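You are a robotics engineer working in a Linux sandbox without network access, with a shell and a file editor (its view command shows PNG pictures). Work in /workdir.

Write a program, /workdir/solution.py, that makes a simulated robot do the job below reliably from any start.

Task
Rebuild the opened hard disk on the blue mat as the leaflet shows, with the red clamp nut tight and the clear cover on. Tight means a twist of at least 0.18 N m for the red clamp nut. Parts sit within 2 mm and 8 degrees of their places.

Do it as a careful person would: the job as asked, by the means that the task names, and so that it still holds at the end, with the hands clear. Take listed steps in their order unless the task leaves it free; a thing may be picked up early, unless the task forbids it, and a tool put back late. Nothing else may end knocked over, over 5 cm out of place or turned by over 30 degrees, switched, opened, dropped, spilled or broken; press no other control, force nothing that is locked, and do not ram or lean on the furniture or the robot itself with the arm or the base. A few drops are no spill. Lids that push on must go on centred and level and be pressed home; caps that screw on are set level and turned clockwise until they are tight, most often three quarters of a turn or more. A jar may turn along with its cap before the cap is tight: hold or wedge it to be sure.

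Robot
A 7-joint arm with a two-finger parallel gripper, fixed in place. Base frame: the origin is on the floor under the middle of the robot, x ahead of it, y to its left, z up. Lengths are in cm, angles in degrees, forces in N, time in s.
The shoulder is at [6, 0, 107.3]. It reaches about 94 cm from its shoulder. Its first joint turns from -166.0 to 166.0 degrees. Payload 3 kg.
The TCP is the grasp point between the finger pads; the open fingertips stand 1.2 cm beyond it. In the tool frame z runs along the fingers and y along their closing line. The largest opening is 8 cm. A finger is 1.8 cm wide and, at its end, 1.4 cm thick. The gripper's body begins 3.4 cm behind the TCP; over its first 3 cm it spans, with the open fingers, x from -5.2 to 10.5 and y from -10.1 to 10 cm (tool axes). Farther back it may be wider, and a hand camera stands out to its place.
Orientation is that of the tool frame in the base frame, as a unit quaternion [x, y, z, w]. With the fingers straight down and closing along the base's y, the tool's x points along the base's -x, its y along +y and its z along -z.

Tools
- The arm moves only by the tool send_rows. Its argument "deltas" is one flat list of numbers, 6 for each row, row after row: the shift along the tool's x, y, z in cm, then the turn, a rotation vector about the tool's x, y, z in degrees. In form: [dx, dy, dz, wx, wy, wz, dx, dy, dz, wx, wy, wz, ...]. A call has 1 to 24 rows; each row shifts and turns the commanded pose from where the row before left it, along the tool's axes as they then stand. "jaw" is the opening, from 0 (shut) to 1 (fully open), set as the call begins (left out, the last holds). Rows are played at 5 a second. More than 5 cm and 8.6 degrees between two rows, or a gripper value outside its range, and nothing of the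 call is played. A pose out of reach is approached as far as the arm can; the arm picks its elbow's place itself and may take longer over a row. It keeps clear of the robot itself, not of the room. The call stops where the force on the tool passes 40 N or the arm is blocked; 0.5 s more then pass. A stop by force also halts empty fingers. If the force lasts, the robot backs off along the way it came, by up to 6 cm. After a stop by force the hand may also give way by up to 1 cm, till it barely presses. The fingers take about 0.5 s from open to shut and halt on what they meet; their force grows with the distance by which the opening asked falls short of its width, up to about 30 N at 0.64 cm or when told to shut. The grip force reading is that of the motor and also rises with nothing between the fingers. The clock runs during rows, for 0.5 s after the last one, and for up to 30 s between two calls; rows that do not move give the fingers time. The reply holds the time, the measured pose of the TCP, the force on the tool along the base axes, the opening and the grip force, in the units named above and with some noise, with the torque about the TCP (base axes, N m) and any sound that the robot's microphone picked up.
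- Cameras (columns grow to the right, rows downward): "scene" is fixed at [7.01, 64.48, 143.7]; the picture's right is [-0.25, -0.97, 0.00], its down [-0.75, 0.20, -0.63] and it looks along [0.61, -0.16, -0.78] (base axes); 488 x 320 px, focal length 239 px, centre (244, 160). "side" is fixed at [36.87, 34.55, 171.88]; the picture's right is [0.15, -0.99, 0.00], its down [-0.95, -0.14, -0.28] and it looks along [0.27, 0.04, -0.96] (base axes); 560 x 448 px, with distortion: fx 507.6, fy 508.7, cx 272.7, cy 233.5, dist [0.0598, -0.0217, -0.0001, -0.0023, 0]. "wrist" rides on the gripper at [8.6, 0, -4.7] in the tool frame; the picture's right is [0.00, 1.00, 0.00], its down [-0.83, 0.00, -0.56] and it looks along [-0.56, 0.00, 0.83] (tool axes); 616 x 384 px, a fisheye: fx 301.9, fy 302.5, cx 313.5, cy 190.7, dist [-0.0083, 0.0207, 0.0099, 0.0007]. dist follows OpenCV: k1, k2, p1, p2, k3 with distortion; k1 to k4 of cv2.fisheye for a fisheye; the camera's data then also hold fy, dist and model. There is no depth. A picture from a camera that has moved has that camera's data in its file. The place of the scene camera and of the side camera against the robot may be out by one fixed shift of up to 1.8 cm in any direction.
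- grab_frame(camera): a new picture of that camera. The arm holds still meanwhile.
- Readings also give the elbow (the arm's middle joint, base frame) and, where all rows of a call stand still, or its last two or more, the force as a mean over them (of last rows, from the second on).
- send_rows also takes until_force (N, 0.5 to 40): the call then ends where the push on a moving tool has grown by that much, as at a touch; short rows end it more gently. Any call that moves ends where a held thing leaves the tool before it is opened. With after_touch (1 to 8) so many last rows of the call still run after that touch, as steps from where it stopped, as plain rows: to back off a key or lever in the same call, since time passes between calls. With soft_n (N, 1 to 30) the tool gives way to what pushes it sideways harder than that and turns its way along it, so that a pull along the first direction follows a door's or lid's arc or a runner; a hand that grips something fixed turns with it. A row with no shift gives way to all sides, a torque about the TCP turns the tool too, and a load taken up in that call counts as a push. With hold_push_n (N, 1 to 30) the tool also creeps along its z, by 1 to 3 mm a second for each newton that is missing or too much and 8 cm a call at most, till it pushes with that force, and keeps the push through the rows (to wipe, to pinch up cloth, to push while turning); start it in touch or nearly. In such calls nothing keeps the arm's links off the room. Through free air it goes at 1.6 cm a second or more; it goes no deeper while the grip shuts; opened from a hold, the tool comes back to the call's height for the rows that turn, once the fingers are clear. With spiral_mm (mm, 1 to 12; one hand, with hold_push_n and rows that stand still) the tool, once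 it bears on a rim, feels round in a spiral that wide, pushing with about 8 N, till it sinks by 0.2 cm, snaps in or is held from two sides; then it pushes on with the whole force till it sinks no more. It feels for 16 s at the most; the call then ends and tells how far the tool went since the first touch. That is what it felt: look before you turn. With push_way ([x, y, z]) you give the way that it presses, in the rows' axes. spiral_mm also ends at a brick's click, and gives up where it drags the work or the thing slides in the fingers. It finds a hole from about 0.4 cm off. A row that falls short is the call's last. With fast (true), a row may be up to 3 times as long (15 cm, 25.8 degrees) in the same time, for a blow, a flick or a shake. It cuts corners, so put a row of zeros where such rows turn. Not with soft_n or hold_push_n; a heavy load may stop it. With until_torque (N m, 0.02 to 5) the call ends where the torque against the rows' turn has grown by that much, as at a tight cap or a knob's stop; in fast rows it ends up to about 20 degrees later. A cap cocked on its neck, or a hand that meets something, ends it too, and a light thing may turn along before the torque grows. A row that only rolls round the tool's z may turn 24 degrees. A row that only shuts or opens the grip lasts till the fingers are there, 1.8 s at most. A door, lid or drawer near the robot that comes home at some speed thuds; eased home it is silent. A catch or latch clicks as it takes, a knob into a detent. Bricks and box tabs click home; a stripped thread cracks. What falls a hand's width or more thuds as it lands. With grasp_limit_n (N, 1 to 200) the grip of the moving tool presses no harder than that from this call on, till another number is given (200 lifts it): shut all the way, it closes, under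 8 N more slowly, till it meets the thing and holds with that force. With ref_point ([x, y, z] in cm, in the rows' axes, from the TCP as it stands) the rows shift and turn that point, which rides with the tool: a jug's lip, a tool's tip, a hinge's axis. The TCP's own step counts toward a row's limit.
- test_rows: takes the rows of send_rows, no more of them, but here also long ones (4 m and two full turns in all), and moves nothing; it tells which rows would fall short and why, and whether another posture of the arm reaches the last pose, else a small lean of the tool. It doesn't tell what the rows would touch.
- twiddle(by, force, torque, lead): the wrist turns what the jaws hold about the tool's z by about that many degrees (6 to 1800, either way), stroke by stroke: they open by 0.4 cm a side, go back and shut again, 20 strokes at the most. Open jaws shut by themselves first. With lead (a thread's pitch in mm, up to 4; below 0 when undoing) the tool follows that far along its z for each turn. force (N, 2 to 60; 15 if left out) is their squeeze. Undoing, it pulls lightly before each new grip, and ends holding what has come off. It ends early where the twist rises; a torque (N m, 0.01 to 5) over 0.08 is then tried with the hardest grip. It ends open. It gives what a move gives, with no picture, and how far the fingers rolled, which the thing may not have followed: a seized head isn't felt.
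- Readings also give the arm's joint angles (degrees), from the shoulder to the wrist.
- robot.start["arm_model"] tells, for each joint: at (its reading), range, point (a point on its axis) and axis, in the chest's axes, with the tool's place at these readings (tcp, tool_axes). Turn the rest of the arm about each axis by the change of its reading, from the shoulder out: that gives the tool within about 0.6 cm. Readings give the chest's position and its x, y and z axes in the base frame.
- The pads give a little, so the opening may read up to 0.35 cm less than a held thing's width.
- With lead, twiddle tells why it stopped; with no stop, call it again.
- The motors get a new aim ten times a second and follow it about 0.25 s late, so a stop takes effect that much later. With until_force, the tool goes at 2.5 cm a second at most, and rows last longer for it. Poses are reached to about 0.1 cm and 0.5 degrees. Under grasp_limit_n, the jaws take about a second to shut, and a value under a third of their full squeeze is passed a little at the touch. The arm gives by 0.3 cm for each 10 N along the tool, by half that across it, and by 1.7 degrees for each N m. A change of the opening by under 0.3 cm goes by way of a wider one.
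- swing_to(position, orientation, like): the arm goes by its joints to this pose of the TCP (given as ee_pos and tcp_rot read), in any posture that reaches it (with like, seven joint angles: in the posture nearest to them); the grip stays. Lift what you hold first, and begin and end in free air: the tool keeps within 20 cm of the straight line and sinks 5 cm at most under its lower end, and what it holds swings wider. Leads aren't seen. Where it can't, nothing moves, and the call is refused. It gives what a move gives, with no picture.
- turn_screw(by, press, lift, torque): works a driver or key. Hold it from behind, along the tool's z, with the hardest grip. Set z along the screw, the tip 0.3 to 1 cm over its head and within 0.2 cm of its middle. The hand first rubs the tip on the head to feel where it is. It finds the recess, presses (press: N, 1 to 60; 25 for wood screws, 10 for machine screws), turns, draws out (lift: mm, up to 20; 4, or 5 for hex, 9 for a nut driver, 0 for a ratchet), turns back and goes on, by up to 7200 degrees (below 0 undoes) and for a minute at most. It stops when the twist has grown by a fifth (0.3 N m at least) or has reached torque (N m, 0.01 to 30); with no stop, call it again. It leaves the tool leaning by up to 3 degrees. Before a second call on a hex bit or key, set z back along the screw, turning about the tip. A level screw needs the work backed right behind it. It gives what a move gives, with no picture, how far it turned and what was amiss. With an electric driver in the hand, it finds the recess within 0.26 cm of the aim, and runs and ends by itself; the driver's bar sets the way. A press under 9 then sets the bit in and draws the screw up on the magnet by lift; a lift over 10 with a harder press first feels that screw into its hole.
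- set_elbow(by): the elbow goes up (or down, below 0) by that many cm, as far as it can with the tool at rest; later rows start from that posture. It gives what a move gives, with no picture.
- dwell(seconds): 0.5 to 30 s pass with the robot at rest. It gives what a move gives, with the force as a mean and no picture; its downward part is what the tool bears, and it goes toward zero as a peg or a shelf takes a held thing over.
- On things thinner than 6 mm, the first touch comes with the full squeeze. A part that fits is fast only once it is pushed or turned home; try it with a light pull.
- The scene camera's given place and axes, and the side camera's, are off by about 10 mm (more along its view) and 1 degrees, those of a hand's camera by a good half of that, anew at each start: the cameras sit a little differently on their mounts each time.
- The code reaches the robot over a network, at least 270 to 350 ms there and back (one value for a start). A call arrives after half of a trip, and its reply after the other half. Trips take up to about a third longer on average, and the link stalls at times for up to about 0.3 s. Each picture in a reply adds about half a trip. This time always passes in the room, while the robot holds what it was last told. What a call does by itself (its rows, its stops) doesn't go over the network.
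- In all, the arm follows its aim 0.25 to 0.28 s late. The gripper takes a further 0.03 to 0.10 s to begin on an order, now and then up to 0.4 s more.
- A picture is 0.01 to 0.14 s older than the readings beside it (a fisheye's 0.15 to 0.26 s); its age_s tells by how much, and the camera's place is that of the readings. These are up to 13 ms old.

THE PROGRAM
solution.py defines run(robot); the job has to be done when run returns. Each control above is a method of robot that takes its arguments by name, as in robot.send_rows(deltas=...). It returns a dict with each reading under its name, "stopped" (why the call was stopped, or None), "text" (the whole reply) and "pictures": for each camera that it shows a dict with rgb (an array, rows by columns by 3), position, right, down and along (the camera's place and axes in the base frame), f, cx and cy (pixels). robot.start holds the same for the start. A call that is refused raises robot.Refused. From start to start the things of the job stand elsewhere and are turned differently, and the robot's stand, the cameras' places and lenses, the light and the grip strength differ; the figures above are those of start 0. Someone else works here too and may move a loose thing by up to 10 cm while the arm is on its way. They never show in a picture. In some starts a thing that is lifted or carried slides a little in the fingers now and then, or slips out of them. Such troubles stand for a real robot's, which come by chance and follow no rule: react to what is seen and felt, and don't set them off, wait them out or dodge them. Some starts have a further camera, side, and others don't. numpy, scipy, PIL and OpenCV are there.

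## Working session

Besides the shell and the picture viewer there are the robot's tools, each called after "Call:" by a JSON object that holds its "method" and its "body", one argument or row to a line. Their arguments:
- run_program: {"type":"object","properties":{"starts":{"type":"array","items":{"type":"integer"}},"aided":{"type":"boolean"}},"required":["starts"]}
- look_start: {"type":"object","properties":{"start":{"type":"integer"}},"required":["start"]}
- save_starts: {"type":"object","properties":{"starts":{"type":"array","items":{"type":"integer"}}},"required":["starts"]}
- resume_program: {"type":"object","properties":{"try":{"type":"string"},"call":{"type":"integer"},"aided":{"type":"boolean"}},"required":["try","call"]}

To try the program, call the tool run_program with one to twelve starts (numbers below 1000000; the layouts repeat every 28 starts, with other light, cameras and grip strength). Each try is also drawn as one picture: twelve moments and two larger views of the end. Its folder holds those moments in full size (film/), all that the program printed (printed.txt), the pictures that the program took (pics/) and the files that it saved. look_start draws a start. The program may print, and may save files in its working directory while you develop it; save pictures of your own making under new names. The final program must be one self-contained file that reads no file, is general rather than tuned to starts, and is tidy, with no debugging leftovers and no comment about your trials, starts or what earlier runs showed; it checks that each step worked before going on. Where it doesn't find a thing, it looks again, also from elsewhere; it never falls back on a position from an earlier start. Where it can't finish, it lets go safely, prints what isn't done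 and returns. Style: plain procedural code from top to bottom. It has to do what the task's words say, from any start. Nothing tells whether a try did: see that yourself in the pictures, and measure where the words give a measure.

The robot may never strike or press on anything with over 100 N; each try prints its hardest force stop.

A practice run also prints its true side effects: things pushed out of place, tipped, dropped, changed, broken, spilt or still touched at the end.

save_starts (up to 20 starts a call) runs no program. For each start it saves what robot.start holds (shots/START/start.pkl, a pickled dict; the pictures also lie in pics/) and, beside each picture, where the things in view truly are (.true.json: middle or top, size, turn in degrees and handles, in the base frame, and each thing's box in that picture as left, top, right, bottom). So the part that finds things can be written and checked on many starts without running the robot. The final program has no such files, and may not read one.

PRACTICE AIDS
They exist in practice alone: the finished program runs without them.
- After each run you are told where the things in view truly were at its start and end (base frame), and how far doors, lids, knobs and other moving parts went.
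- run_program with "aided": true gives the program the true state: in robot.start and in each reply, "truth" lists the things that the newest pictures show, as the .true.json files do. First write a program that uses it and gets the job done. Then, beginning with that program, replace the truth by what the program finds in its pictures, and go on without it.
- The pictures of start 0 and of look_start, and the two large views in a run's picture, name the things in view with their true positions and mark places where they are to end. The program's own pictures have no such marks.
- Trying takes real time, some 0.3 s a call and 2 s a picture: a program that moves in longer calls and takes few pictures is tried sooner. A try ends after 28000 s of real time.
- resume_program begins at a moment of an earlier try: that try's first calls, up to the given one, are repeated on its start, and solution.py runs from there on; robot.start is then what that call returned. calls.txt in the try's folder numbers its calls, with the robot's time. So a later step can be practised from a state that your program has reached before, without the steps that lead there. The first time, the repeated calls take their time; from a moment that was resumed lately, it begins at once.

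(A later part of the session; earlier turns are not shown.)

```bash
cd /workdir; ls; ls src tmp runs | head -120; wc -l src/*
```

```text
pics
runs
shots
solution.py
src
start0
tmp
runs:
002_start1
004_start0
005_start0
006_start0
007_start0
008_start0
009_start28
009_start29
009_start30
009_start31
009_start32
009_start33
009_start34
009_start35
009_start36
009_start37
009_start38
009_start39
010_start59
010_start60
010_start62
010_start63
010_start65
010_start66
010_start69
010_start70
010_start74
010_start77
010_start79
010_start81

src:
a_core.py
b_see.py
c_models.py
d_move.py
x_collect.py
x_survey.py

tmp:
a.png
a1.py
ba0.py
ba1.py
cal0.pkl
cam.py
e1.py
e2.py
e3.py
e4.py
env.py
filt.png
hub.png
lib0.py
lib1.py
lst.py
m.png
m0.py
m1.py
m2.png
m2.py
o.py
piv.png
q.py
ramp.png
set_blue .pkl
set_clear.pkl
set_head .pkl
set_orang.pkl
set_platt.pkl
set_red c.pkl
set_silve.pkl
set_space.pkl
set_white.pkl
sets.pkl
t.py
t1.png
t1.py
t2.py
t3.py
t4.png
t4.py
t5.png
t5.py
t6.py
t9.png
v.py
   89 src/a_core.py
  204 src/b_see.py
   58 src/c_models.py
  188 src/d_move.py
   28 src/x_collect.py
   17 src/x_survey.py
  584 total
```

```bash
cd /workdir; cat src/a_core.py src/b_see.py
```

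```text
import cv2
import numpy as np
from scipy.optimize import least_squares
from scipy.spatial.transform import Rotation

SHOULDER = np.array([6.0, 0.0, 107.3])
MOUNT = np.array([8.58, 0.0, -4.75])
UP = np.array([0.0, 0.0, 1.0])
STATE = {}


def unit(v):
    return v / (np.linalg.norm(v, axis=-1, keepdims=True) + 1e-12)


def wrap(angle, period=360.0):
    return (angle + period / 2) % period - period / 2


def heading(angle):
    return np.array([np.cos(np.radians(angle)), np.sin(np.radians(angle)), 0.0])


def bearing(v):
    return np.degrees(np.arctan2(v[1], v[0]))


def turned(vector):
    return Rotation.from_rotvec(vector, degrees=True).as_matrix()


def attitude(yaw, lean=(0.0, 0.0)):
    return turned([lean[1], -lean[0], 0.0]) @ turned(yaw * UP) @ np.diag([-1.0, 1.0, -1.0])


def yaw_and_lean(p, R):
    lean = unit(R[:2, 2]) * np.degrees(np.arccos(np.clip(-R[2, 2], -1, 1)))
    yaw = bearing(-(turned([-lean[1], lean[0], 0.0]) @ R)[:, 0])
    middle = bearing(p - SHOULDER) + 45
    return middle + wrap(yaw - middle), lean


def wrist_distance(p, R):
    out = p - SHOULDER
    return np.linalg.norm(out - 20.7 * R[:, 2] - 8.8 * unit(out - R[:, 2] * (out @ R[:, 2])))


def reachable(p, R):
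    return 24 < wrist_distance(p, R) < 70.4 and abs(yaw_and_lean(p, R)[0] - bearing(p - SHOULDER) - 45) < 150


def project(pic, points):
    x, y, z = np.moveaxis((points - pic["at"]) @ pic["axes"], -1, 0)
    r = np.hypot(x, y) + 1e-9
    k = pic["dist"]
    if pic["fisheye"]:
        t = np.arctan2(r, z)
        t2 = t * t
        scale = t * (1 + t2 * (k[0] + t2 * (k[1] + t2 * (k[2] + t2 * k[3])))) / r
    else:
        z = np.maximum(z, 1e-3)
        t2 = np.minimum((r / z) ** 2, 2)
        scale = (1 + t2 * (k[0] + t2 * k[1])) / z
    return np.stack([x * scale, y * scale], -1) * pic["f"] + pic["centre"]


def picture(raw):
    axes = Rotation.from_matrix(np.array([raw["right"], raw["down"], raw["along"]]).T).as_matrix()
    dist = raw.get("dist")
    return dict(rgb=raw["rgb"], at=np.array(raw["position"], float), axes=axes,
                f=np.array([raw["f"], raw.get("fy", raw["f"])]), centre=np.array([raw["cx"], raw["cy"]]),
                dist=np.zeros(4) if dist is None else np.array(dist), fisheye=raw.get("model") == "fisheye")


def sample(image, uv, method=cv2.INTER_LINEAR):
    if not uv.size:
        return np.zeros(uv.shape[:-1] + image.shape[2:], image.dtype)
    values = cv2.remap(image, uv.reshape(len(uv), -1, 2).astype(np.float32), None, method)
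    return values.reshape(uv.shape[:-1] + image.shape[2:])


def plane(centre, yaw, width, depth, cell):
    u, v = np.meshgrid(np.arange(-width / 2, width / 2 + 1e-6, cell), np.arange(-depth / 2, depth / 2 + 1e-6, cell))
    return np.asarray(centre) + u[..., None] * heading(yaw) + v[..., None] * heading(yaw + 90)


def is_blue(rgb):
    level = np.log(rgb + 8.0)
    return (level[..., 2] - level[..., 0] > 0.35) & (level[..., 2] - level[..., 1] > 0.12) & (rgb[..., 2] > 40)


BLUE, DARK, PALE, GREY, GOLD, ORANGE, RED = range(7)
BRIGHTER, DARKER, WARMER, COLDER, ANY = (0.6, 0.6, 0.6), (-0.6, -0.6, -0.6), (1, 0, -1), (-1, 0, 1), (0, 0, 0)


def above(value, limit, width):
    return np.clip((value - limit) / width + 0.5, 0, 1)


def colour_maps(rgb):
    r, g, b = np.moveaxis(np.log(rgb + 10), -1, 0)
    neutral = above(0.3, np.abs(r - b - 0.05), 0.2) * above(0.25, np.abs(r - g), 0.15)
    light = (r + g) / 2
    return np.dstack([above(b - r, 0.35, 0.2) * above(b - g, 0.15, 0.1),
                      above(0.45, np.abs(r - b), 0.2) * above(4.55, light, 0.3),
                      neutral * above(light, 4.85, 0.5),
                      neutral,
                      above(g - b, 0.45, 0.3) * above(0.33, np.abs(r - g), 0.1),
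                      above(g - b, 0.45, 0.3) * above(r - g, 0.3, 0.1),
                      above(0.25, g - b, 0.2) * above(r - g, 0.5, 0.3)])


def mounted(view, error):
    at, axes = view["given"]
    return dict(view, at=at + axes @ error[:3], axes=axes @ turned(error[3:]), error=error)


def develop(raw, p, R, gap):
    view = picture(raw)
    view = mounted(dict(view, given=(view["at"], view["axes"]), tool=(p, R)), STATE["camera error"])
    rgb = raw["rgb"].astype(np.float32)
    blue = is_blue(rgb)
    if blue.sum() > 4000:
        STATE["gain"] = np.float32([70, 102, 145]) / np.median(rgb[blue], 0)
    view["rgb"] = rgb * STATE["gain"]
    view["clear"] = np.zeros(blue.shape, np.float32)
    view["clear"][4:-4, 4:-4] = rgb.max(2)[4:-4, 4:-4] > 0
    for side in (1, -1):
        corners = np.array([(x, side * (gap / 2 + y), z) for x in (-1.0, 1.0) for y, z in
                            ((0, 1.3), (1.6, 1.3), (2.4, -1), (2.4, -4), (0, -4))])
        cv2.fillConvexPoly(view["clear"], cv2.convexHull(project(view, p + corners @ R.T).astype(np.int32)), 0)
    view["colours"] = colour_maps(cv2.GaussianBlur(view["rgb"], (0, 0), 0.6))
    return view


def circle(radius, x=0.0, y=0.0):
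    count = 24 if radius < 2 else 48
    return np.array([(x, y) + radius * heading(a)[:2] for a in np.arange(count) * 360 / count])


def rectangle(length, width, x=0.0, y=0.0):
    return np.array([(1, -1), (1, 1), (-1, 1), (-1, -1)]) * (length / 2, width / 2) + (x, y)


def border(corners, spacing, closed=True):
    for a, b in list(zip(corners, np.roll(corners, -1, 0)))[:len(corners) - (not closed)]:
        count = max(1, int(np.linalg.norm(b - a) / spacing))
        along = np.r_[unit(b - a), 0]
        for t in (np.arange(count) + 0.5) / count:
            yield np.r_[a + (0.05 + 0.9 * t) * (b - a), 0], along, np.cross(along, UP)


def face(corners, z, outside, spacing=0.25, facing=1, closed=True):
    return [(p + z * UP, along, facing * UP, 0 * UP, out, outside) for p, along, out in border(corners, spacing, closed)]


def solid(corners, foot, top, outside, spacing=0.25):
    edges = [(p + z * UP, along, cap, out, cap + out, outside)
             for z, cap in ((top, UP), (foot, -UP)) for p, along, out in border(corners, spacing)]
    sides = [out for _, _, out in border(corners, np.inf)]
    for i, corner in enumerate(corners):
        for z in np.arange(foot + 0.2, top - 0.15, spacing):
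            edges.append((np.r_[corner, z], UP, sides[i], sides[i - 1], sides[i] + sides[i - 1], outside))
    return edges


def patch(corners, z, colour, spacing=0.5, facing=1):
    return [np.r_[p + z * UP, facing, colour] for p, _, _ in border(corners, spacing)]


def visible_edges(edges, p, R, view):
    to_camera = unit((view["at"] - p) @ R - edges[:, 0])
    first, second = (edges[:, 2] * to_camera).sum(1), (edges[:, 3] * to_camera).sum(1)
    edges = edges[(first > 0) != (second > 0)]
    return edges[sample(view["clear"], project(view, p + edges[:, 0] @ R.T)) > 0.9]


def edge_hits(edges, p, R, view, reach):
    points = p + edges[:, 0] @ R.T
    uv = project(view, points)
    across = unit(project(view, points + 0.01 * edges[:, 1] @ R.T) - uv)[:, ::-1] * (1, -1)
    across *= np.sign(((project(view, points + 0.01 * edges[:, 4] @ R.T) - uv) * across).sum(1))[:, None]
    steps = np.arange(-round(2 * reach) - 2, round(2 * reach) + 3) / 2
    profile = sample(view["rgb"], uv[:, None] + steps[:, None] * across[:, None], cv2.INTER_CUBIC)
    change = profile[:, 2:] - profile[:, :-2]
    strength = np.where(edges[:, 5].any(1)[:, None], (change * edges[:, 5, None]).sum(2), np.linalg.norm(change, axis=2))
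    left, middle, right = strength[:, :-2], strength[:, 1:-1], strength[:, 2:]
    steps = steps[2:-2]
    merit = np.sqrt(np.maximum(middle, 0)) * (middle >= left) * (middle >= right) * np.exp(-0.7 * (steps / reach) ** 2)
    best = np.arange(len(uv)), merit.argmax(1)
    offset = steps[best[1]] + 0.25 * (left - right)[best] / np.minimum((left - 2 * middle + right)[best], -1e-6)
    weight = np.where(merit[best] > 0, np.clip((middle[best] - 2) / 10, 0, 1), 0)
    return uv + np.clip(offset, -reach, reach)[:, None] * across, across, weight, np.abs(offset)


def fit(model, p, R, views, slack, reaches=(4, 2.5, 1.5, 1.5)):
    slack = np.array(slack, float)
    x = np.zeros(len(slack))

    def placed(x):
        change = x * slack
        return p + change[:3], turned(change[3:6]) @ R, [mounted(v, v["error"] + change[6:]) for v in views] if len(x) > 6 else views

    def misfit(x, hits, scale):
        p1, R1, seen = placed(x)
        error = np.concatenate([w * ((project(view, p1 + points @ R1.T) - uv) * across).sum(1)
                                for view, (points, uv, across, w, _) in zip(seen, hits)])
        return np.r_[np.sign(error) * scale * np.sqrt(np.log1p((error / scale) ** 2)), x]

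    for reach in reaches:
        p1, R1, seen = placed(x)
        shown = [visible_edges(model["edges"], p1, R1, view) for view in seen]
        hits = [(edges[:, 0], *edge_hits(edges, p1, R1, view, reach)) for edges, view in zip(shown, seen)]
        x = least_squares(misfit, x, args=(hits, reach / 3), method="lm", xtol=1e-4, ftol=1e-4).x
    support = np.concatenate([w * (offset < 0.8) for _, _, _, w, offset in hits])
    p1, R1, seen = placed(x)
    return dict(p=p1, R=R1, change=x * slack, support=support.sum() / (len(support) + 3),
                colour=colour_match(model, p1, R1, seen))


def colour_match(model, p, R, views):
    zones = model["zones"]
    total, count = 0.0, 1e-6
    for view in views:
        uv = project(view, p + zones[:, :3] @ R.T)
        shown = sample(view["clear"], uv) * (zones[:, 3] * ((view["at"] - p) @ R[:, 2]) > 0)
        total += shown @ sample(view["colours"], uv)[np.arange(len(zones)), zones[:, 4].astype(int)]
        count += shown.sum()
    return total / count


def evidence(views, centre, yaw, width, depth, heights, cell):
    grid = plane(centre, yaw, width, depth, cell)
    volume = np.zeros((len(heights),) + grid.shape[:2] + (9,), np.float32)
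    for layer, z in zip(volume, heights):
        grid[..., 2] = z
        total = np.full(grid.shape[:2], 1e-9, np.float32)
        for view in views:
            uv = project(view, grid)
            ray = view["at"] - grid
            weight = np.float32(sample(view["clear"], uv) * (ray[..., 2] / (ray * ray).sum(2)) ** 2)
            if weight.any():
                level = cv2.GaussianBlur(np.log(sample(view["rgb"], uv) + 20), (0, 0), 0.8)
                gx, gy = cv2.Sobel(level, -1, 1, 0, scale=0.125), cv2.Sobel(level, -1, 0, 1, scale=0.125)
                xx, xy, yy = (gx * gx).sum(2), (gx * gy).sum(2), (gy * gy).sum(2)
                layer[..., :7] += sample(view["colours"], uv) * weight[..., None]
                layer[..., 7:] += np.dstack([yy - xx, -2 * xy]) * (weight / (xx + yy + 0.004))[..., None]
                total += weight
        layer /= total[..., None]
    lines = [volume[..., 7] * heading(a)[0] + volume[..., 8] * heading(a)[1] for a in range(0, 360, 45)]
    channels = np.concatenate([np.moveaxis(volume[..., :7], -1, 0), lines]).astype(np.float32)
    return dict(channels=channels, grid=grid, yaw=yaw, heights=heights, cell=cell)


def search(model, space, turns, levels, count):
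    channels, heights, cell = space["channels"], space["heights"], space["cell"]
    margin = int(model["radius"] / cell) + 2
    rise = heights[1] - heights[0]
    first, last = np.searchsorted(heights, levels)
    padded = np.pad(channels, ((0, 0), (0, 0), (margin, margin), (margin, margin)))
    rows, columns = channels.shape[2:]
    best, which = np.full((last - first, rows, columns), -1, np.float32), np.zeros((last - first, rows, columns), int)
    for index, R in enumerate(turns):
        local = turned(-space["yaw"] * UP) @ R
        edges = model["edges"][model["edges"][:, 2] @ R[2] > 0.7]
        edges = edges[np.abs(edges[:, 1] @ R[2]) < 0.7]
        zones = model["zones"][model["zones"][:, 3] * R[2, 2] > 0]
        kinds = 7 + np.round(bearing((edges[:, 1] @ local.T).T) / 22.5) % 8
        score = np.zeros_like(best)
        for points, kinds in ((edges[:, 0], kinds), (zones[:, :3], zones[:, 4])):
            cells = np.c_[np.round(points @ local.T / (cell, cell, rise)) + (margin, margin, first), kinds].astype(int)
            cells = cells[np.linspace(0, len(cells) - 1, min(len(cells), 70)).astype(int)]
            part = np.zeros_like(best)
            for x, y, z, kind in cells:
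                low, high = max(-z, 0), min(last - first, len(heights) - z)
                part[low:high] += padded[kind, z + low:z + high, y:y + rows, x:x + columns] if high > low else 0
            score += part / max(len(cells), 1) / 2
        which[score > best] = index
        best = np.maximum(best, score)
    found = []
    for _ in range(count):
        z, y, x = np.unravel_index(best.argmax(), best.shape)
        p = np.r_[space["grid"][y, x, :2], heights[first + z]]
        found.append(dict(p=p, R=turns[which[z, y, x]], score=float(best[z, y, x])))
        best[:, np.linalg.norm(space["grid"][..., :2] - p[:2], axis=2) < 1.2] = -1
    return found


def shape(edges, zones, **facts):
    edges = np.array(edges, float)
    zones = np.array(zones, float)
    radius = max(np.linalg.norm(edges[:, 0], axis=1).max(), np.linalg.norm(zones[:, :3], axis=1).max())
    return dict(edges=edges, zones=zones, radius=radius, **facts)
```

```bash
cd /workdir; cat src/c_models.py src/d_move.py; cat tmp/env.py
```

```text
DRIVE = shape(
    [edge for edge in solid(rectangle(18.57, 13.35), 0.0, 0.69, COLDER, 0.6) if edge[2][2] > 0]
    + solid(rectangle(14.7, 10.2), 0.72, 1.6, BRIGHTER, 0.6)
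    + face(rectangle(1.58, 0.89, 0.8, 3.81), 1.15, COLDER)
    + face(circle(1.55, -2.81, 0.2), 1.45, DARKER),
    patch(rectangle(17.4, 11.9), 0.69, GREY, 2.5) + patch(rectangle(11, 6), 1.1, DARK, 2)
    + patch(rectangle(1, 0.4, 0.8, 3.81), 1.15, ORANGE, 0.3) + patch(rectangle(0.8, 0.8, -2.81, 0.2), 3.35, PALE, 0.3))

RAMP = shape(
    solid(rectangle(1.4, 1.0), 0, 1.5, COLDER, 0.15) + face(rectangle(0.8, 1.0, -0.3), 1.5, DARKER, 0.15),
    patch(rectangle(0.5, 0.6, -0.3), 1.5, ORANGE, 0.2) + patch(rectangle(1.0, 0.6), 1.0, ORANGE, 0.3))

PLATTER = shape(
    face(circle(3.25), 0.13, ANY) + face(circle(1.0), 0.13, ANY),
    patch(circle(2.3), 0.13, GREY))

SPACER = shape(
    solid(circle(1.45), 0, 0.4, COLDER) + face(circle(1.0)[::-1], 0.4, COLDER),
    patch(circle(1.22), 0.4, GOLD))

NUT = shape(
    solid(circle(1.5), 0, 0.75, COLDER) + face(circle(0.97)[::-1], 0.75, COLDER),
    patch(circle(1.22), 0.75, RED))

SILVER_YOKE = shape(
    solid(rectangle(4.6, 2.0), 0, 0.25, ANY) + face(circle(0.39, 1.9), 1.0, ANY)[::2] + face(circle(0.39, -1.9), 1.0, ANY)[::2]
    + face(circle(0.2, 1.9)[::-1], 1.0, DARKER)[::3] + face(circle(0.2, -1.9)[::-1], 1.0, DARKER)[::3],
    patch(rectangle(4.2, 1.7), 0.25, PALE) + patch(rectangle(2, 0.6), 0.4, GREY))

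BLUE_YOKE = shape(
    solid(rectangle(4.6, 2.0), 0.3, 0.55, ANY)
    + face(circle(0.21, 1.9)[::-1], 0.55, DARKER)[::3] + face(circle(0.21, -1.9)[::-1], 0.55, DARKER)[::3],
    patch(rectangle(4.2, 1.6), 0.55, BLUE) + patch(rectangle(2, 0.6), 0.55, BLUE))

ARM = np.array([(-0.7, 0.55), (-3.1, 0.22), (-4.4, 0.06), (-4.4, -0.06), (-3.1, -0.22), (-0.7, -0.55)])
COIL = np.array([(0.9, -0.5), (2.8, -1.13), (2.8, 1.13), (0.9, 0.5)])
HEAD = shape(
    face(np.roll(circle(0.75), 9, 0)[:19], 1.4, ANY, closed=False) + face(circle(0.28)[::-1], 1.4, DARKER)[::2]
    + face(ARM, 1.25, ANY, closed=False) + face(COIL, 0.45, ANY, closed=False)
    + face(np.roll(circle(0.75), 9, 0)[:19], 0, ANY, facing=-1, closed=False) + face(circle(0.28)[::-1], 0, DARKER, facing=-1)[::2]
    + face(ARM, 0.1, ANY, facing=-1, closed=False) + face(COIL, 0.3, ANY, facing=-1, closed=False),
    [zone for z, low, facing in ((1.35, 0.45, 1), (0.05, 0.3, -1)) for zone in
     patch(circle(0.52)[::3], z, PALE, facing=facing) + patch(rectangle(2, 0.2, -1.8), z, PALE, facing=facing)
     + patch(rectangle(0.1, 0.1), z, DARK, facing=facing) + patch(rectangle(0.8, 0.4, 1.9), low, DARK, 0.3, facing)])

FILTER = shape(
    solid(rectangle(2.6, 1.4), 0, 1.6, (-1, -0.5, 0), 0.2) + face(rectangle(1.95, 0.86), 1.6, BRIGHTER, 0.2),
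    patch(rectangle(2.3, 1.12), 1.6, PALE, 0.3) + patch(rectangle(1.4, 0.3), 1.6, GREY))

COVER = shape(
    solid(rectangle(14.7, 10.2), 0, 2.5, COLDER, 0.6) + solid(circle(1.1), 3.1, 4.25, BRIGHTER),
    patch(circle(0.8)[::2], 4.25, DARK) + patch(rectangle(0.3, 0.3), 4.25, DARK))

MODELS = {"orange head ramp": RAMP, "platter": PLATTER, "spacer ring": SPACER, "red clamp nut": NUT,
          "silver magnet yoke": SILVER_YOKE, "head stack": HEAD, "blue magnet yoke": BLUE_YOKE,
          "white air filter": FILTER, "clear service cover": COVER}


def block(xs, ys, zs):
    return np.stack(np.meshgrid(xs, ys, zs), -1).reshape(-1, 3)


BODY = np.vstack([block(np.linspace(-2.2, 2.2, 5), np.linspace(-10.2, 10.2, 21), [-3.4]),
                  block([-3.2, 3.2], [-10.2, 0, 10.2], [-7, -10]),
                  block(np.linspace(7, 10.6, 4), np.linspace(-2, 2, 5), [-3.4]),
                  block([-5.3, -4], np.linspace(-3, 3, 5), [-4.2]),
                  block([-6, 6], [-6, 6], [-14, -24])])


def fingers(narrow, wide):
    points = [block(np.linspace(-0.9, 0.9, 7), np.linspace(narrow / 2, wide / 2 + thickness, 7), [z])
              for z, thickness in ((1.2, 1.4), (0.4, 1.6), (-0.4, 1.9), (-1.4, 2.2), (-2.4, 2.5))]
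    return np.vstack(points + [half * (1, -1, 1) for half in points])


def on_mat(points):
    return (points - STATE["mat"]["p"]) @ STATE["mat"]["R"]


def leaflet_gap(points):
    local = on_mat(points)
    return (STATE["mat"]["size"][1] / 2 + 3.0 + 0.25 * local[..., 2] - local[..., 1]).min(-1)


def note(reply):
    STATE["reply"] = reply
    STATE["p"] = np.array(reply["ee_pos"], float) + STATE["bias"]
    STATE["R"] = Rotation.from_quat(reply["tcp_rot"]).as_matrix()
    return reply


def as_numbers(p, R):
    return np.r_[p, np.hstack(yaw_and_lean(p, R))]


def between(a, b, step):
    count = int(max(np.linalg.norm(b[:3] - a[:3]) / step, np.linalg.norm(b[3:] - a[3:]) / 7.8)) + 1
    return list(np.linspace(a, b, count + 1)[1:])


def follow(robot, path, step=4.5, still=0, **options):
    p, R = STATE["aim"]
    last, rows = as_numbers(p, R), []
    for waypoint in path:
        for q in between(last, waypoint, step):
            R1 = attitude(q[3], q[4:])
            rows.append(np.r_[R.T @ (q[:3] - p), Rotation.from_matrix(R.T @ R1).as_rotvec(degrees=True)])
            p, R = q[:3], R1
        last = waypoint
    rows += [np.zeros(6)] * still
    for i in range(0, len(rows), 24):
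        reply = note(robot.send_rows(deltas=np.concatenate(rows[i:i + 24]).tolist(), **options))
        if reply["stopped"]:
            break
    arrived = not reply["stopped"] and np.linalg.norm(STATE["p"] - p) < 0.6
    STATE["aim"] = (p, R) if arrived else (STATE["p"], STATE["R"])
    return arrived


def move(robot, p, R=None, **options):
    return follow(robot, [as_numbers(p, STATE["aim"][1] if R is None else R)], **options)


def travel(robot, p, R, load=np.zeros((0, 3)), **options):
    body = np.vstack([BODY, fingers(0, 8), load])
    start, goal = as_numbers(*STATE["aim"]), as_numbers(p, R)
    path = []
    for q in [start] + between(start, goal, 3.5):
        q, R1 = q.copy(), attitude(q[3], q[4:])
        q[2] = max(q[2], STATE["mat"]["p"][2] + 5.0 - (body @ R1[2]).min())
        if path:
            q[:3] += min(leaflet_gap(q[:3] + body @ R1.T) - 0.3, 0) * STATE["mat"]["R"][:, 1]
            while np.linalg.norm(q[:2]) > 60 and wrist_distance(q[:3], R1) > 71:
                q[:2] -= 0.3 * unit(q[:2] - SHOULDER[:2])
        path.append(q)
    path = [q for q in path + [goal] if np.abs(q - start).max() > 1e-3]
    return follow(robot, [q for q, before in zip(path, [start] + path) if np.abs(q - before).max() > 1e-3], still=2, **options)


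def snap(robot):
    raw = robot.grab_frame(camera="wrist")["pictures"]["wrist"]
    return develop(raw, STATE["p"], STATE["R"], STATE["reply"]["finger_gap"])


def look(robot, target, count, distance=13.5, pitch=0.0, earlier=()):
    local = MOUNT + distance * np.array([-0.438, 0, 0.899])
    outward = unit((target - SHOULDER)[:2])
    body = np.vstack([BODY, fingers(8, 8)])
    options = []
    for yaw in range(0, 360, 15):
        for lean in range(0, 41, 5):
            R = attitude(yaw, lean * outward + pitch * heading(yaw)[:2])
            p = target - R @ local
            p[2] = max(p[2], STATE["mat"]["p"][2] + 5.0 - (body @ R[2]).min())
            if reachable(p, R) and leaflet_gap(p + body @ R.T) > 0.5:
                options.append((p, R, unit(p + R @ MOUNT - target), lean))
                break
    views = []
    while options and len(views) < count:
        rays = [unit(view["at"] - target) for view in views + list(earlier)]
        now = as_numbers(*STATE["aim"])
        costs = [lean / 3 + np.degrees(np.arccos(ray[2])) / 3 + abs(as_numbers(p, R)[3] - now[3]) / 12
                 - min([32] + [np.degrees(np.linalg.norm(ray - other)) for other in rays]) for p, R, ray, lean in options]
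        p, R, _, _ = options.pop(int(np.argmin(costs)))
        travel(robot, p, R, jaw=1)
        views.append(snap(robot))
    return views


def find_mat(views, z):
    grid = plane([45, 10, z], 0, 170, 210, 0.5)
    votes = np.any([is_blue(sample(view["rgb"], project(view, grid))) for view in views], 0).astype(np.uint8)
    votes = cv2.morphologyEx(votes, cv2.MORPH_OPEN, np.ones((5, 5)))
    count, labels, stats, _ = cv2.connectedComponentsWithStats(votes)
    if count < 2 or stats[1:, 4].max() < 1500:
        return None
    (x, y), size, yaw = cv2.minAreaRect(grid[labels == 1 + stats[1:, 4].argmax()][:, :2].astype(np.float32))
    centre = np.array([x, y, z])
    yaw += 90 * (size[0] < size[1])
    yaw += 180 * (heading(yaw + 90) @ (centre - SHOULDER) < 0)
    return dict(p=centre, R=turned(yaw * UP), yaw=yaw, size=(max(size), min(size)))


def survey(robot, shift=0.0):
    mat, views = STATE["mat"], []
    for u, v in ((-21, -17), (-21, 1), (0, 1), (21, 1), (21, -17), (0, -17)):
        camera = mat["p"] + mat["R"] @ (u + shift, v + shift, 24)
        outward = unit((camera - SHOULDER)[:2])
        poses = [(camera - back * np.r_[outward, 0.3] - R @ MOUNT, R) for back in range(0, 30, 2)
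                 for R in (attitude(mat["yaw"] + 90, lean * outward - 12 * heading(mat["yaw"] + 90)[:2]) for lean in (0, 7, 14))]
        travel(robot, *next((pose for pose in poses if reachable(*pose)), poses[-1]), jaw=1)
        views.append(snap(robot))
    return views


def find_drive(views):
    mat = STATE["mat"]
    space = evidence(views, mat["p"], mat["yaw"], 56, 40, mat["p"][2] + np.arange(-3, 6.1, 0.6), 0.3)
    return search(DRIVE, space, [turned(a * UP) for a in range(0, 360, 3)], mat["p"][2] + np.array([-3.1, 3.1]), 1)[0]


def solve_camera(drive, views):
    corners = np.c_[rectangle(12, 8), np.ones(4)]
    yaw, pairs = bearing(drive["R"][:, 0]), []
    for view in views:
        space = evidence([view], drive["p"], yaw, 25, 20, drive["p"][2] + np.arange(-2.8, 6.1, 0.35), 0.16)
        seen = search(DRIVE, space, [drive["R"]], drive["p"][2] + np.array([-2.9, 2.9]), 1)[0]
        seen = fit(DRIVE, seen["p"], seen["R"], [view], [1, 1, 1, 1, 1, 2], (9, 6, 4, 2.5, 1.5))
        if seen["support"] > 0.4:
            pairs.append((view, project(view, seen["p"] + corners @ seen["R"].T)))
    if len(pairs) < 5:
        return None

    def misfit(x):
        points = x[:3] + corners @ turned(x[3] * UP).T
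        return np.concatenate([(project(mounted(view, x[4:]), points) - uv).ravel() for view, uv in pairs] + [x[4:]])

    x = least_squares(misfit, np.r_[drive["p"], yaw, np.zeros(6)], loss="soft_l1").x
    drive = fit(DRIVE, x[:3], turned(x[3] * UP), [mounted(view, x[4:]) for view in views],
                [1, 1, 1, 0.001, 0.001, 2, 1, 1, 1, 1, 1, 1], (6, 4, 2.5, 1.5, 1.5))
    return dict(drive, error=x[4:] + drive["change"][6:]) if drive["support"] > 0.55 else None


def calibrate(robot, views):
    drive = find_drive(views)
    close = look(robot, drive["p"] + UP, 4, 13)
    close += look(robot, drive["p"] + UP, 4, 17, -20, close)
    drive = solve_camera(drive, close)
    if drive is None:
        return None
    rows = np.vstack([np.c_[np.eye(3), view["tool"][1]] for view in views + close])
    gaps = np.concatenate([view["given"][0] - view["tool"][0] - view["tool"][1] @ MOUNT for view in views + close])
    STATE["bias"] = np.linalg.lstsq(rows, gaps, rcond=None)[0][:3]
    STATE["camera error"] = drive["error"]
    STATE["aim"] = STATE["aim"][0] + STATE["bias"], STATE["aim"][1]
    note(STATE["reply"])
    return drive, [mounted(view, drive["error"]) for view in views + close]


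def begin(robot):
    STATE.update({"bias": np.zeros(3), "camera error": np.zeros(6), "gain": np.ones(3, np.float32)})
    note(robot.start)
    STATE["aim"] = STATE["p"], STATE["R"]
    STATE["mat"] = find_mat([picture(raw) for raw in robot.start["pictures"].values()], 75.2)
import pickle,glob,time,sys,os
for f in ('a_core','b_see','c_models'): exec(open(f'/workdir/src/{f}.py').read())
np.set_printoptions(precision=2,suppress=True,linewidth=200)
STATE.update({'camera error':np.zeros(6),'gain':np.ones(3,np.float32)})
def dev(r):
    l=r['last']; R=Rotation.from_quat(l['tcp_rot']).as_matrix(); raw=r['pictures']['wrist']
    v=develop(raw,np.array(l['ee_pos'])+STATE.get('bias',np.array([0,0,-0.1])),R,l['finger_gap']); v['truth']=r.get('truth'); v['last']=l
    return v
def save(n,im): cv2.imwrite(n,np.clip(im,0,255).astype(np.uint8)[...,::-1])
def overlay(view,model,p,R,size=160,zoom=3,at=None,reach=1.5):
    c=project(view,(p if at is None else at)[None])[0]; M=np.float32([[-zoom,0,zoom*(size/2+c[0])],[0,-zoom,zoom*(size/2+c[1])]])
    im=cv2.warpAffine(255*(np.clip(view['rgb'],0,255)/255)**0.8,M,(size*zoom,size*zoom),flags=cv2.INTER_CUBIC)
    if model is None: return im
    e=visible_edges(model['edges'],p,R,view)
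    if len(e):
        h,a,w,o=edge_hits(e,p,R,view,reach)
        for uv,ww,oo in zip(project(view,p+e[:,0]@R.T),w,o):
            x,y=M@np.r_[uv,1]; cv2.circle(im,(int(round(x)),int(round(y))),1,(0,255,0) if ww>0.3 and oo<0.8 else (255,0,255),-1)
    return im
def tile(ims,n):
    ims=list(ims)+[ims[0]*0]*(-len(ims)%n)
    return np.vstack([np.hstack(ims[i:i+n]) for i in range(0,len(ims),n)])
exec(open('/workdir/src/d_move.py').read())
import json
def from_png(f,gap=8):
    raw=json.load(open(f[:-4]+'.json')); raw['rgb']=cv2.imread(f)[...,::-1].copy()
    A=picture(raw)['axes']; R=A@np.array([[0,1,0],[-0.8271,0,-0.5621],[-0.5621,0,0.8271]]); p=np.array(raw['position'])-R@MOUNT
    v=develop(raw,p,R,gap); v['tool']=(p,R); return v
DATA=[59,60,62,63,65,66,69,70,77,79,81]
def load(s,run='010'):
    d=pickle.load(open(f'/workdir/runs/{run}_start{s}/data.pkl','rb')); STATE.update({'camera error':d['error'],'bias':d['bias'],'mat':d['mat'],'drive':d['drive']}); return d
def groups(d,name):
    G={}
    for r in d['log']:
        if isinstance(r['tag'],tuple) and name in r['tag'][0]: G.setdefault(tuple(r['tag'][1]),[]).append(r)
    out=[]
    for c,rs in G.items():
        t=min([t for t in rs[-1]['truth'] if t['name']==rs[-1]['tag'][0]],key=lambda t:np.linalg.norm(np.array(t['centre'])-c))
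        out.append((t,[dev(r) for r in rs]))
    return out
def true_pose(t,dz=0):
    n=t['name']; R=turned((t['yaw']+90*('yoke' in n))*UP); c=np.array(t['centre'],float); h={'orange head ramp':1.5,'platter':.13,'spacer ring':.4,'red clamp nut':.75,'silver magnet yoke':1.0,'blue magnet yoke':.55,'head stack':1.4,'white air filter':1.6,'clear service cover':4.25}[n]
    if t['tilt']>170: R=R@turned([180,0,0])
    return c+R@np.array([0.88*(n=='head stack'),0,-h/2])+[0,0,dz],R
def residuals(model,g,V):
    out=[]
    for v in V:
        E=model['edges']; tc=unit((v['at']-g['p'])@g['R']-E[:,0]); ok=((E[:,2]*tc).sum(1)>0)!=((E[:,3]*tc).sum(1)>0); ok&=sample(v['clear'],project(v,g['p']+E[:,0]@g['R'].T))>.9
        idx=np.nonzero(ok)[0]; e=E[idx]
        if not len(e): continue
        h,a,w,o=edge_hits(e,g['p'],g['R'],v,3); P=g['p']+e[:,0]@g['R'].T; uv=project(v,P); n=unit(e[:,4]*[1,1,0])
        J=[((project(v,P+0.01*d@g['R'].T)-uv)*a).sum(1)/0.01 for d in (n,UP)]
        out.append(np.c_[idx,((h-uv)*a).sum(1),w,J[0],J[1]])
    return np.vstack(out)
def report(model,res):
    E=model['edges']; r=np.vstack(res); idx=r[:,0].astype(int)
    key=[('vert',) if e[1,2] else (round(e[0,2],2),tuple(e[5]),bool(e[3].any()),round(float((e[0,:2]@unit(e[4,:2]))*2))/2) for e in E]
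    for k in dict.fromkeys(key):
        m=np.array([key[i]==k for i in idx]); q=r[m&(r[:,2]>0.3)]
        if len(q)<15: continue
        x=least_squares(lambda x:np.r_[q[:,1]-q[:,3:]@x,x*3],[0,0],loss='cauchy',f_scale=0.4); 
        print('    ',str(k).replace('np.float64',''),'n',m.sum(),'hit %.2f'%(len(q)/m.sum()),'out %.3f dz %.3f'%tuple(x.x),'mad %.2f'%np.median(np.abs(x.fun)))
def sets(n):
    for s,t,z0,b,V in pickle.load(open(f'/workdir/tmp/set_{n[:5]}.pkl','rb')):
        for v in V: v['rgb']=v['rgb'].astype(np.float32); v['clear']=v['clear'].astype(np.float32); v['colours']=colour_maps(cv2.GaussianBlur(v['rgb'],(0,0),0.6))
        yield s,t,z0,b,V
```

View /workdir/start0/pics/000_side.png

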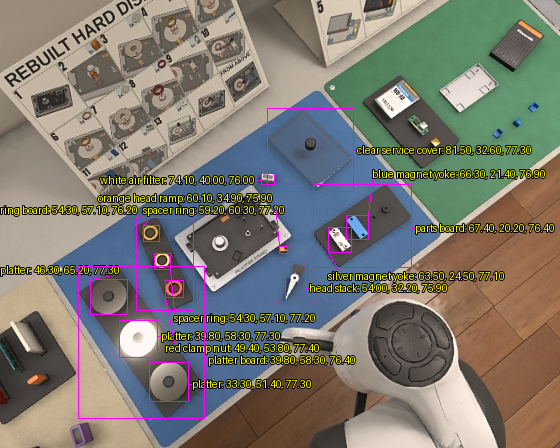

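```bash
cd /workdir; cat src/x_collect.py; cat tmp/t6.py; ls runs/007_start0 runs/007_start0/pics | head -80; ls shots | head -40
```

```text
import pickle, time
LOG=[]
def snap(robot):
    r=robot.grab_frame(camera='wrist'); raw=r['pictures']['wrist']; r['last']=STATE['reply']; r['tag']=STATE.get('tag'); LOG.append(r)
    for t in r.get('truth',[]): STATE['truth'][(t['name'],)+(tuple(np.round(np.array(t['centre'])/3)) if t['name'] in('platter','spacer ring','parts board') else ())]=t
    e=STATE['p']-STATE['aim'][0]
    view=develop(raw,STATE['p'],STATE['R'],STATE['reply']['finger_gap'])
    return dict(view,tool=(STATE['p'],STATE['R']),given=raw['position'])
_f=follow
def follow(robot,path,**k):
    ok=_f(robot,path,**k)
    if not ok: print('short',STATE.get('tag'),np.round(path[-1],1),np.round(as_numbers(STATE['p'],STATE['R']),1),STATE['reply']['stopped'],STATE['reply']['joint angles'])
    return ok
def run(robot):
    t0=time.time(); STATE['truth']={}
    begin(robot); STATE['tag']='survey'
    views=survey(robot); STATE['tag']='drive'
    drive,views=calibrate(robot,views)
    STATE['mat']=find_mat(views[:6],drive['p'][2])
    print(drive['p'].round(2),STATE['camera error'].round(2),STATE['bias'].round(2),round(drive['support'],2),np.round(STATE['mat']['size'],1))
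    names=('platter','spacer ring','red clamp nut','orange head ramp','white air filter','head stack','silver magnet yoke','blue magnet yoke','clear service cover')
    for n in names:
        for k,t in [(k,t) for k,t in STATE['truth'].items() if t['name']==n][:2]:
            STATE['tag']=(n,t['centre'])
            look(robot,np.array(t['centre']),3,17 if 'cover' in n else 13.5)
    pickle.dump(dict(log=LOG,drive=drive,error=STATE['camera error'],bias=STATE['bias'],mat=STATE['mat']),open('data.pkl','wb'))
    print('real',round(time.time()-t0),STATE['reply']['clock'])
exec(open('/workdir/tmp/env.py').read())
for n,model in MODELS.items():
    if len(sys.argv)>1 and not any(a in n for a in sys.argv[1:]): continue
    res=[]; D=[]
    for s,t,z0,b,V in sets(n):
        if 0<t['tilt']<170: continue
        p,R=true_pose(t,z0-75.2); g=fit(model,p,R,V,[.3,.3,.3,.01,.01,3 if n not in('platter','spacer ring','red clamp nut') else .01],(7,4,2.5,1.5,1.5)); res.append(residuals(model,g,V))
        D.append(np.r_[g['change'][[0,1]]-b[:2],g['p'][2]-z0 if t['tilt']<170 else np.nan,g['change'][5],g['support'],g['colour']])
    print(n,'mean',np.nanmedian(D,0),'std',np.nanstd(D,0),'min',np.min(D,0)[-2:]); report(model,res)
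runs/007_start0:
calls.txt
film
film.png
nut_a.pkl
nut_b.pkl
nut_c.pkl
nut_d.pkl
nut_e.pkl
p1_a.pkl
p1_b.pkl
p1_c.pkl
p1_d.pkl
p1_e.pkl
p1_f.pkl
p2_a.pkl
p2_b.pkl
p2_c.pkl
p2_d.pkl
p2_e.pkl
p2_f.pkl
p3_a.pkl
p3_b.pkl
p3_c.pkl
p3_d.pkl
p3_e.pkl
p3_f.pkl
pics
printed.txt
ramp_a.pkl
ramp_b.pkl
ramp_c.pkl
ramp_d.pkl
ramp_e.pkl
ramp_f.pkl
s1_a.pkl
s1_b.pkl
s1_c.pkl
s1_d.pkl
s1_e.pkl
s1_f.pkl
s2_a.pkl
s2_b.pkl
s2_c.pkl
s2_d.pkl
s2_e.pkl
s2_f.pkl
solution.py

runs/007_start0/pics:
000_scene.json
000_scene.png
000_side.json
000_side.png
000_wrist.json
000_wrist.png
003_wrist.json
003_wrist.png
008_wrist.json
008_wrist.png
012_wrist.json
012_wrist.png
023_wrist.json
023_wrist.png
025_wrist.json
025_wrist.png
029_wrist.json
029_wrist.png
034_wrist.json
034_wrist.png
045_wrist.json
045_wrist.png
048_wrist.json
048_wrist.png
053_wrist.json
053_wrist.png
056_wrist.json
056_wrist.png
059_wrist.json
059_wrist.png
0
1
10
11
12
13
14
15
16
17
18
19
2
20
21
22
23
24
25
26
27
3
4
5
6
7
8
9
```

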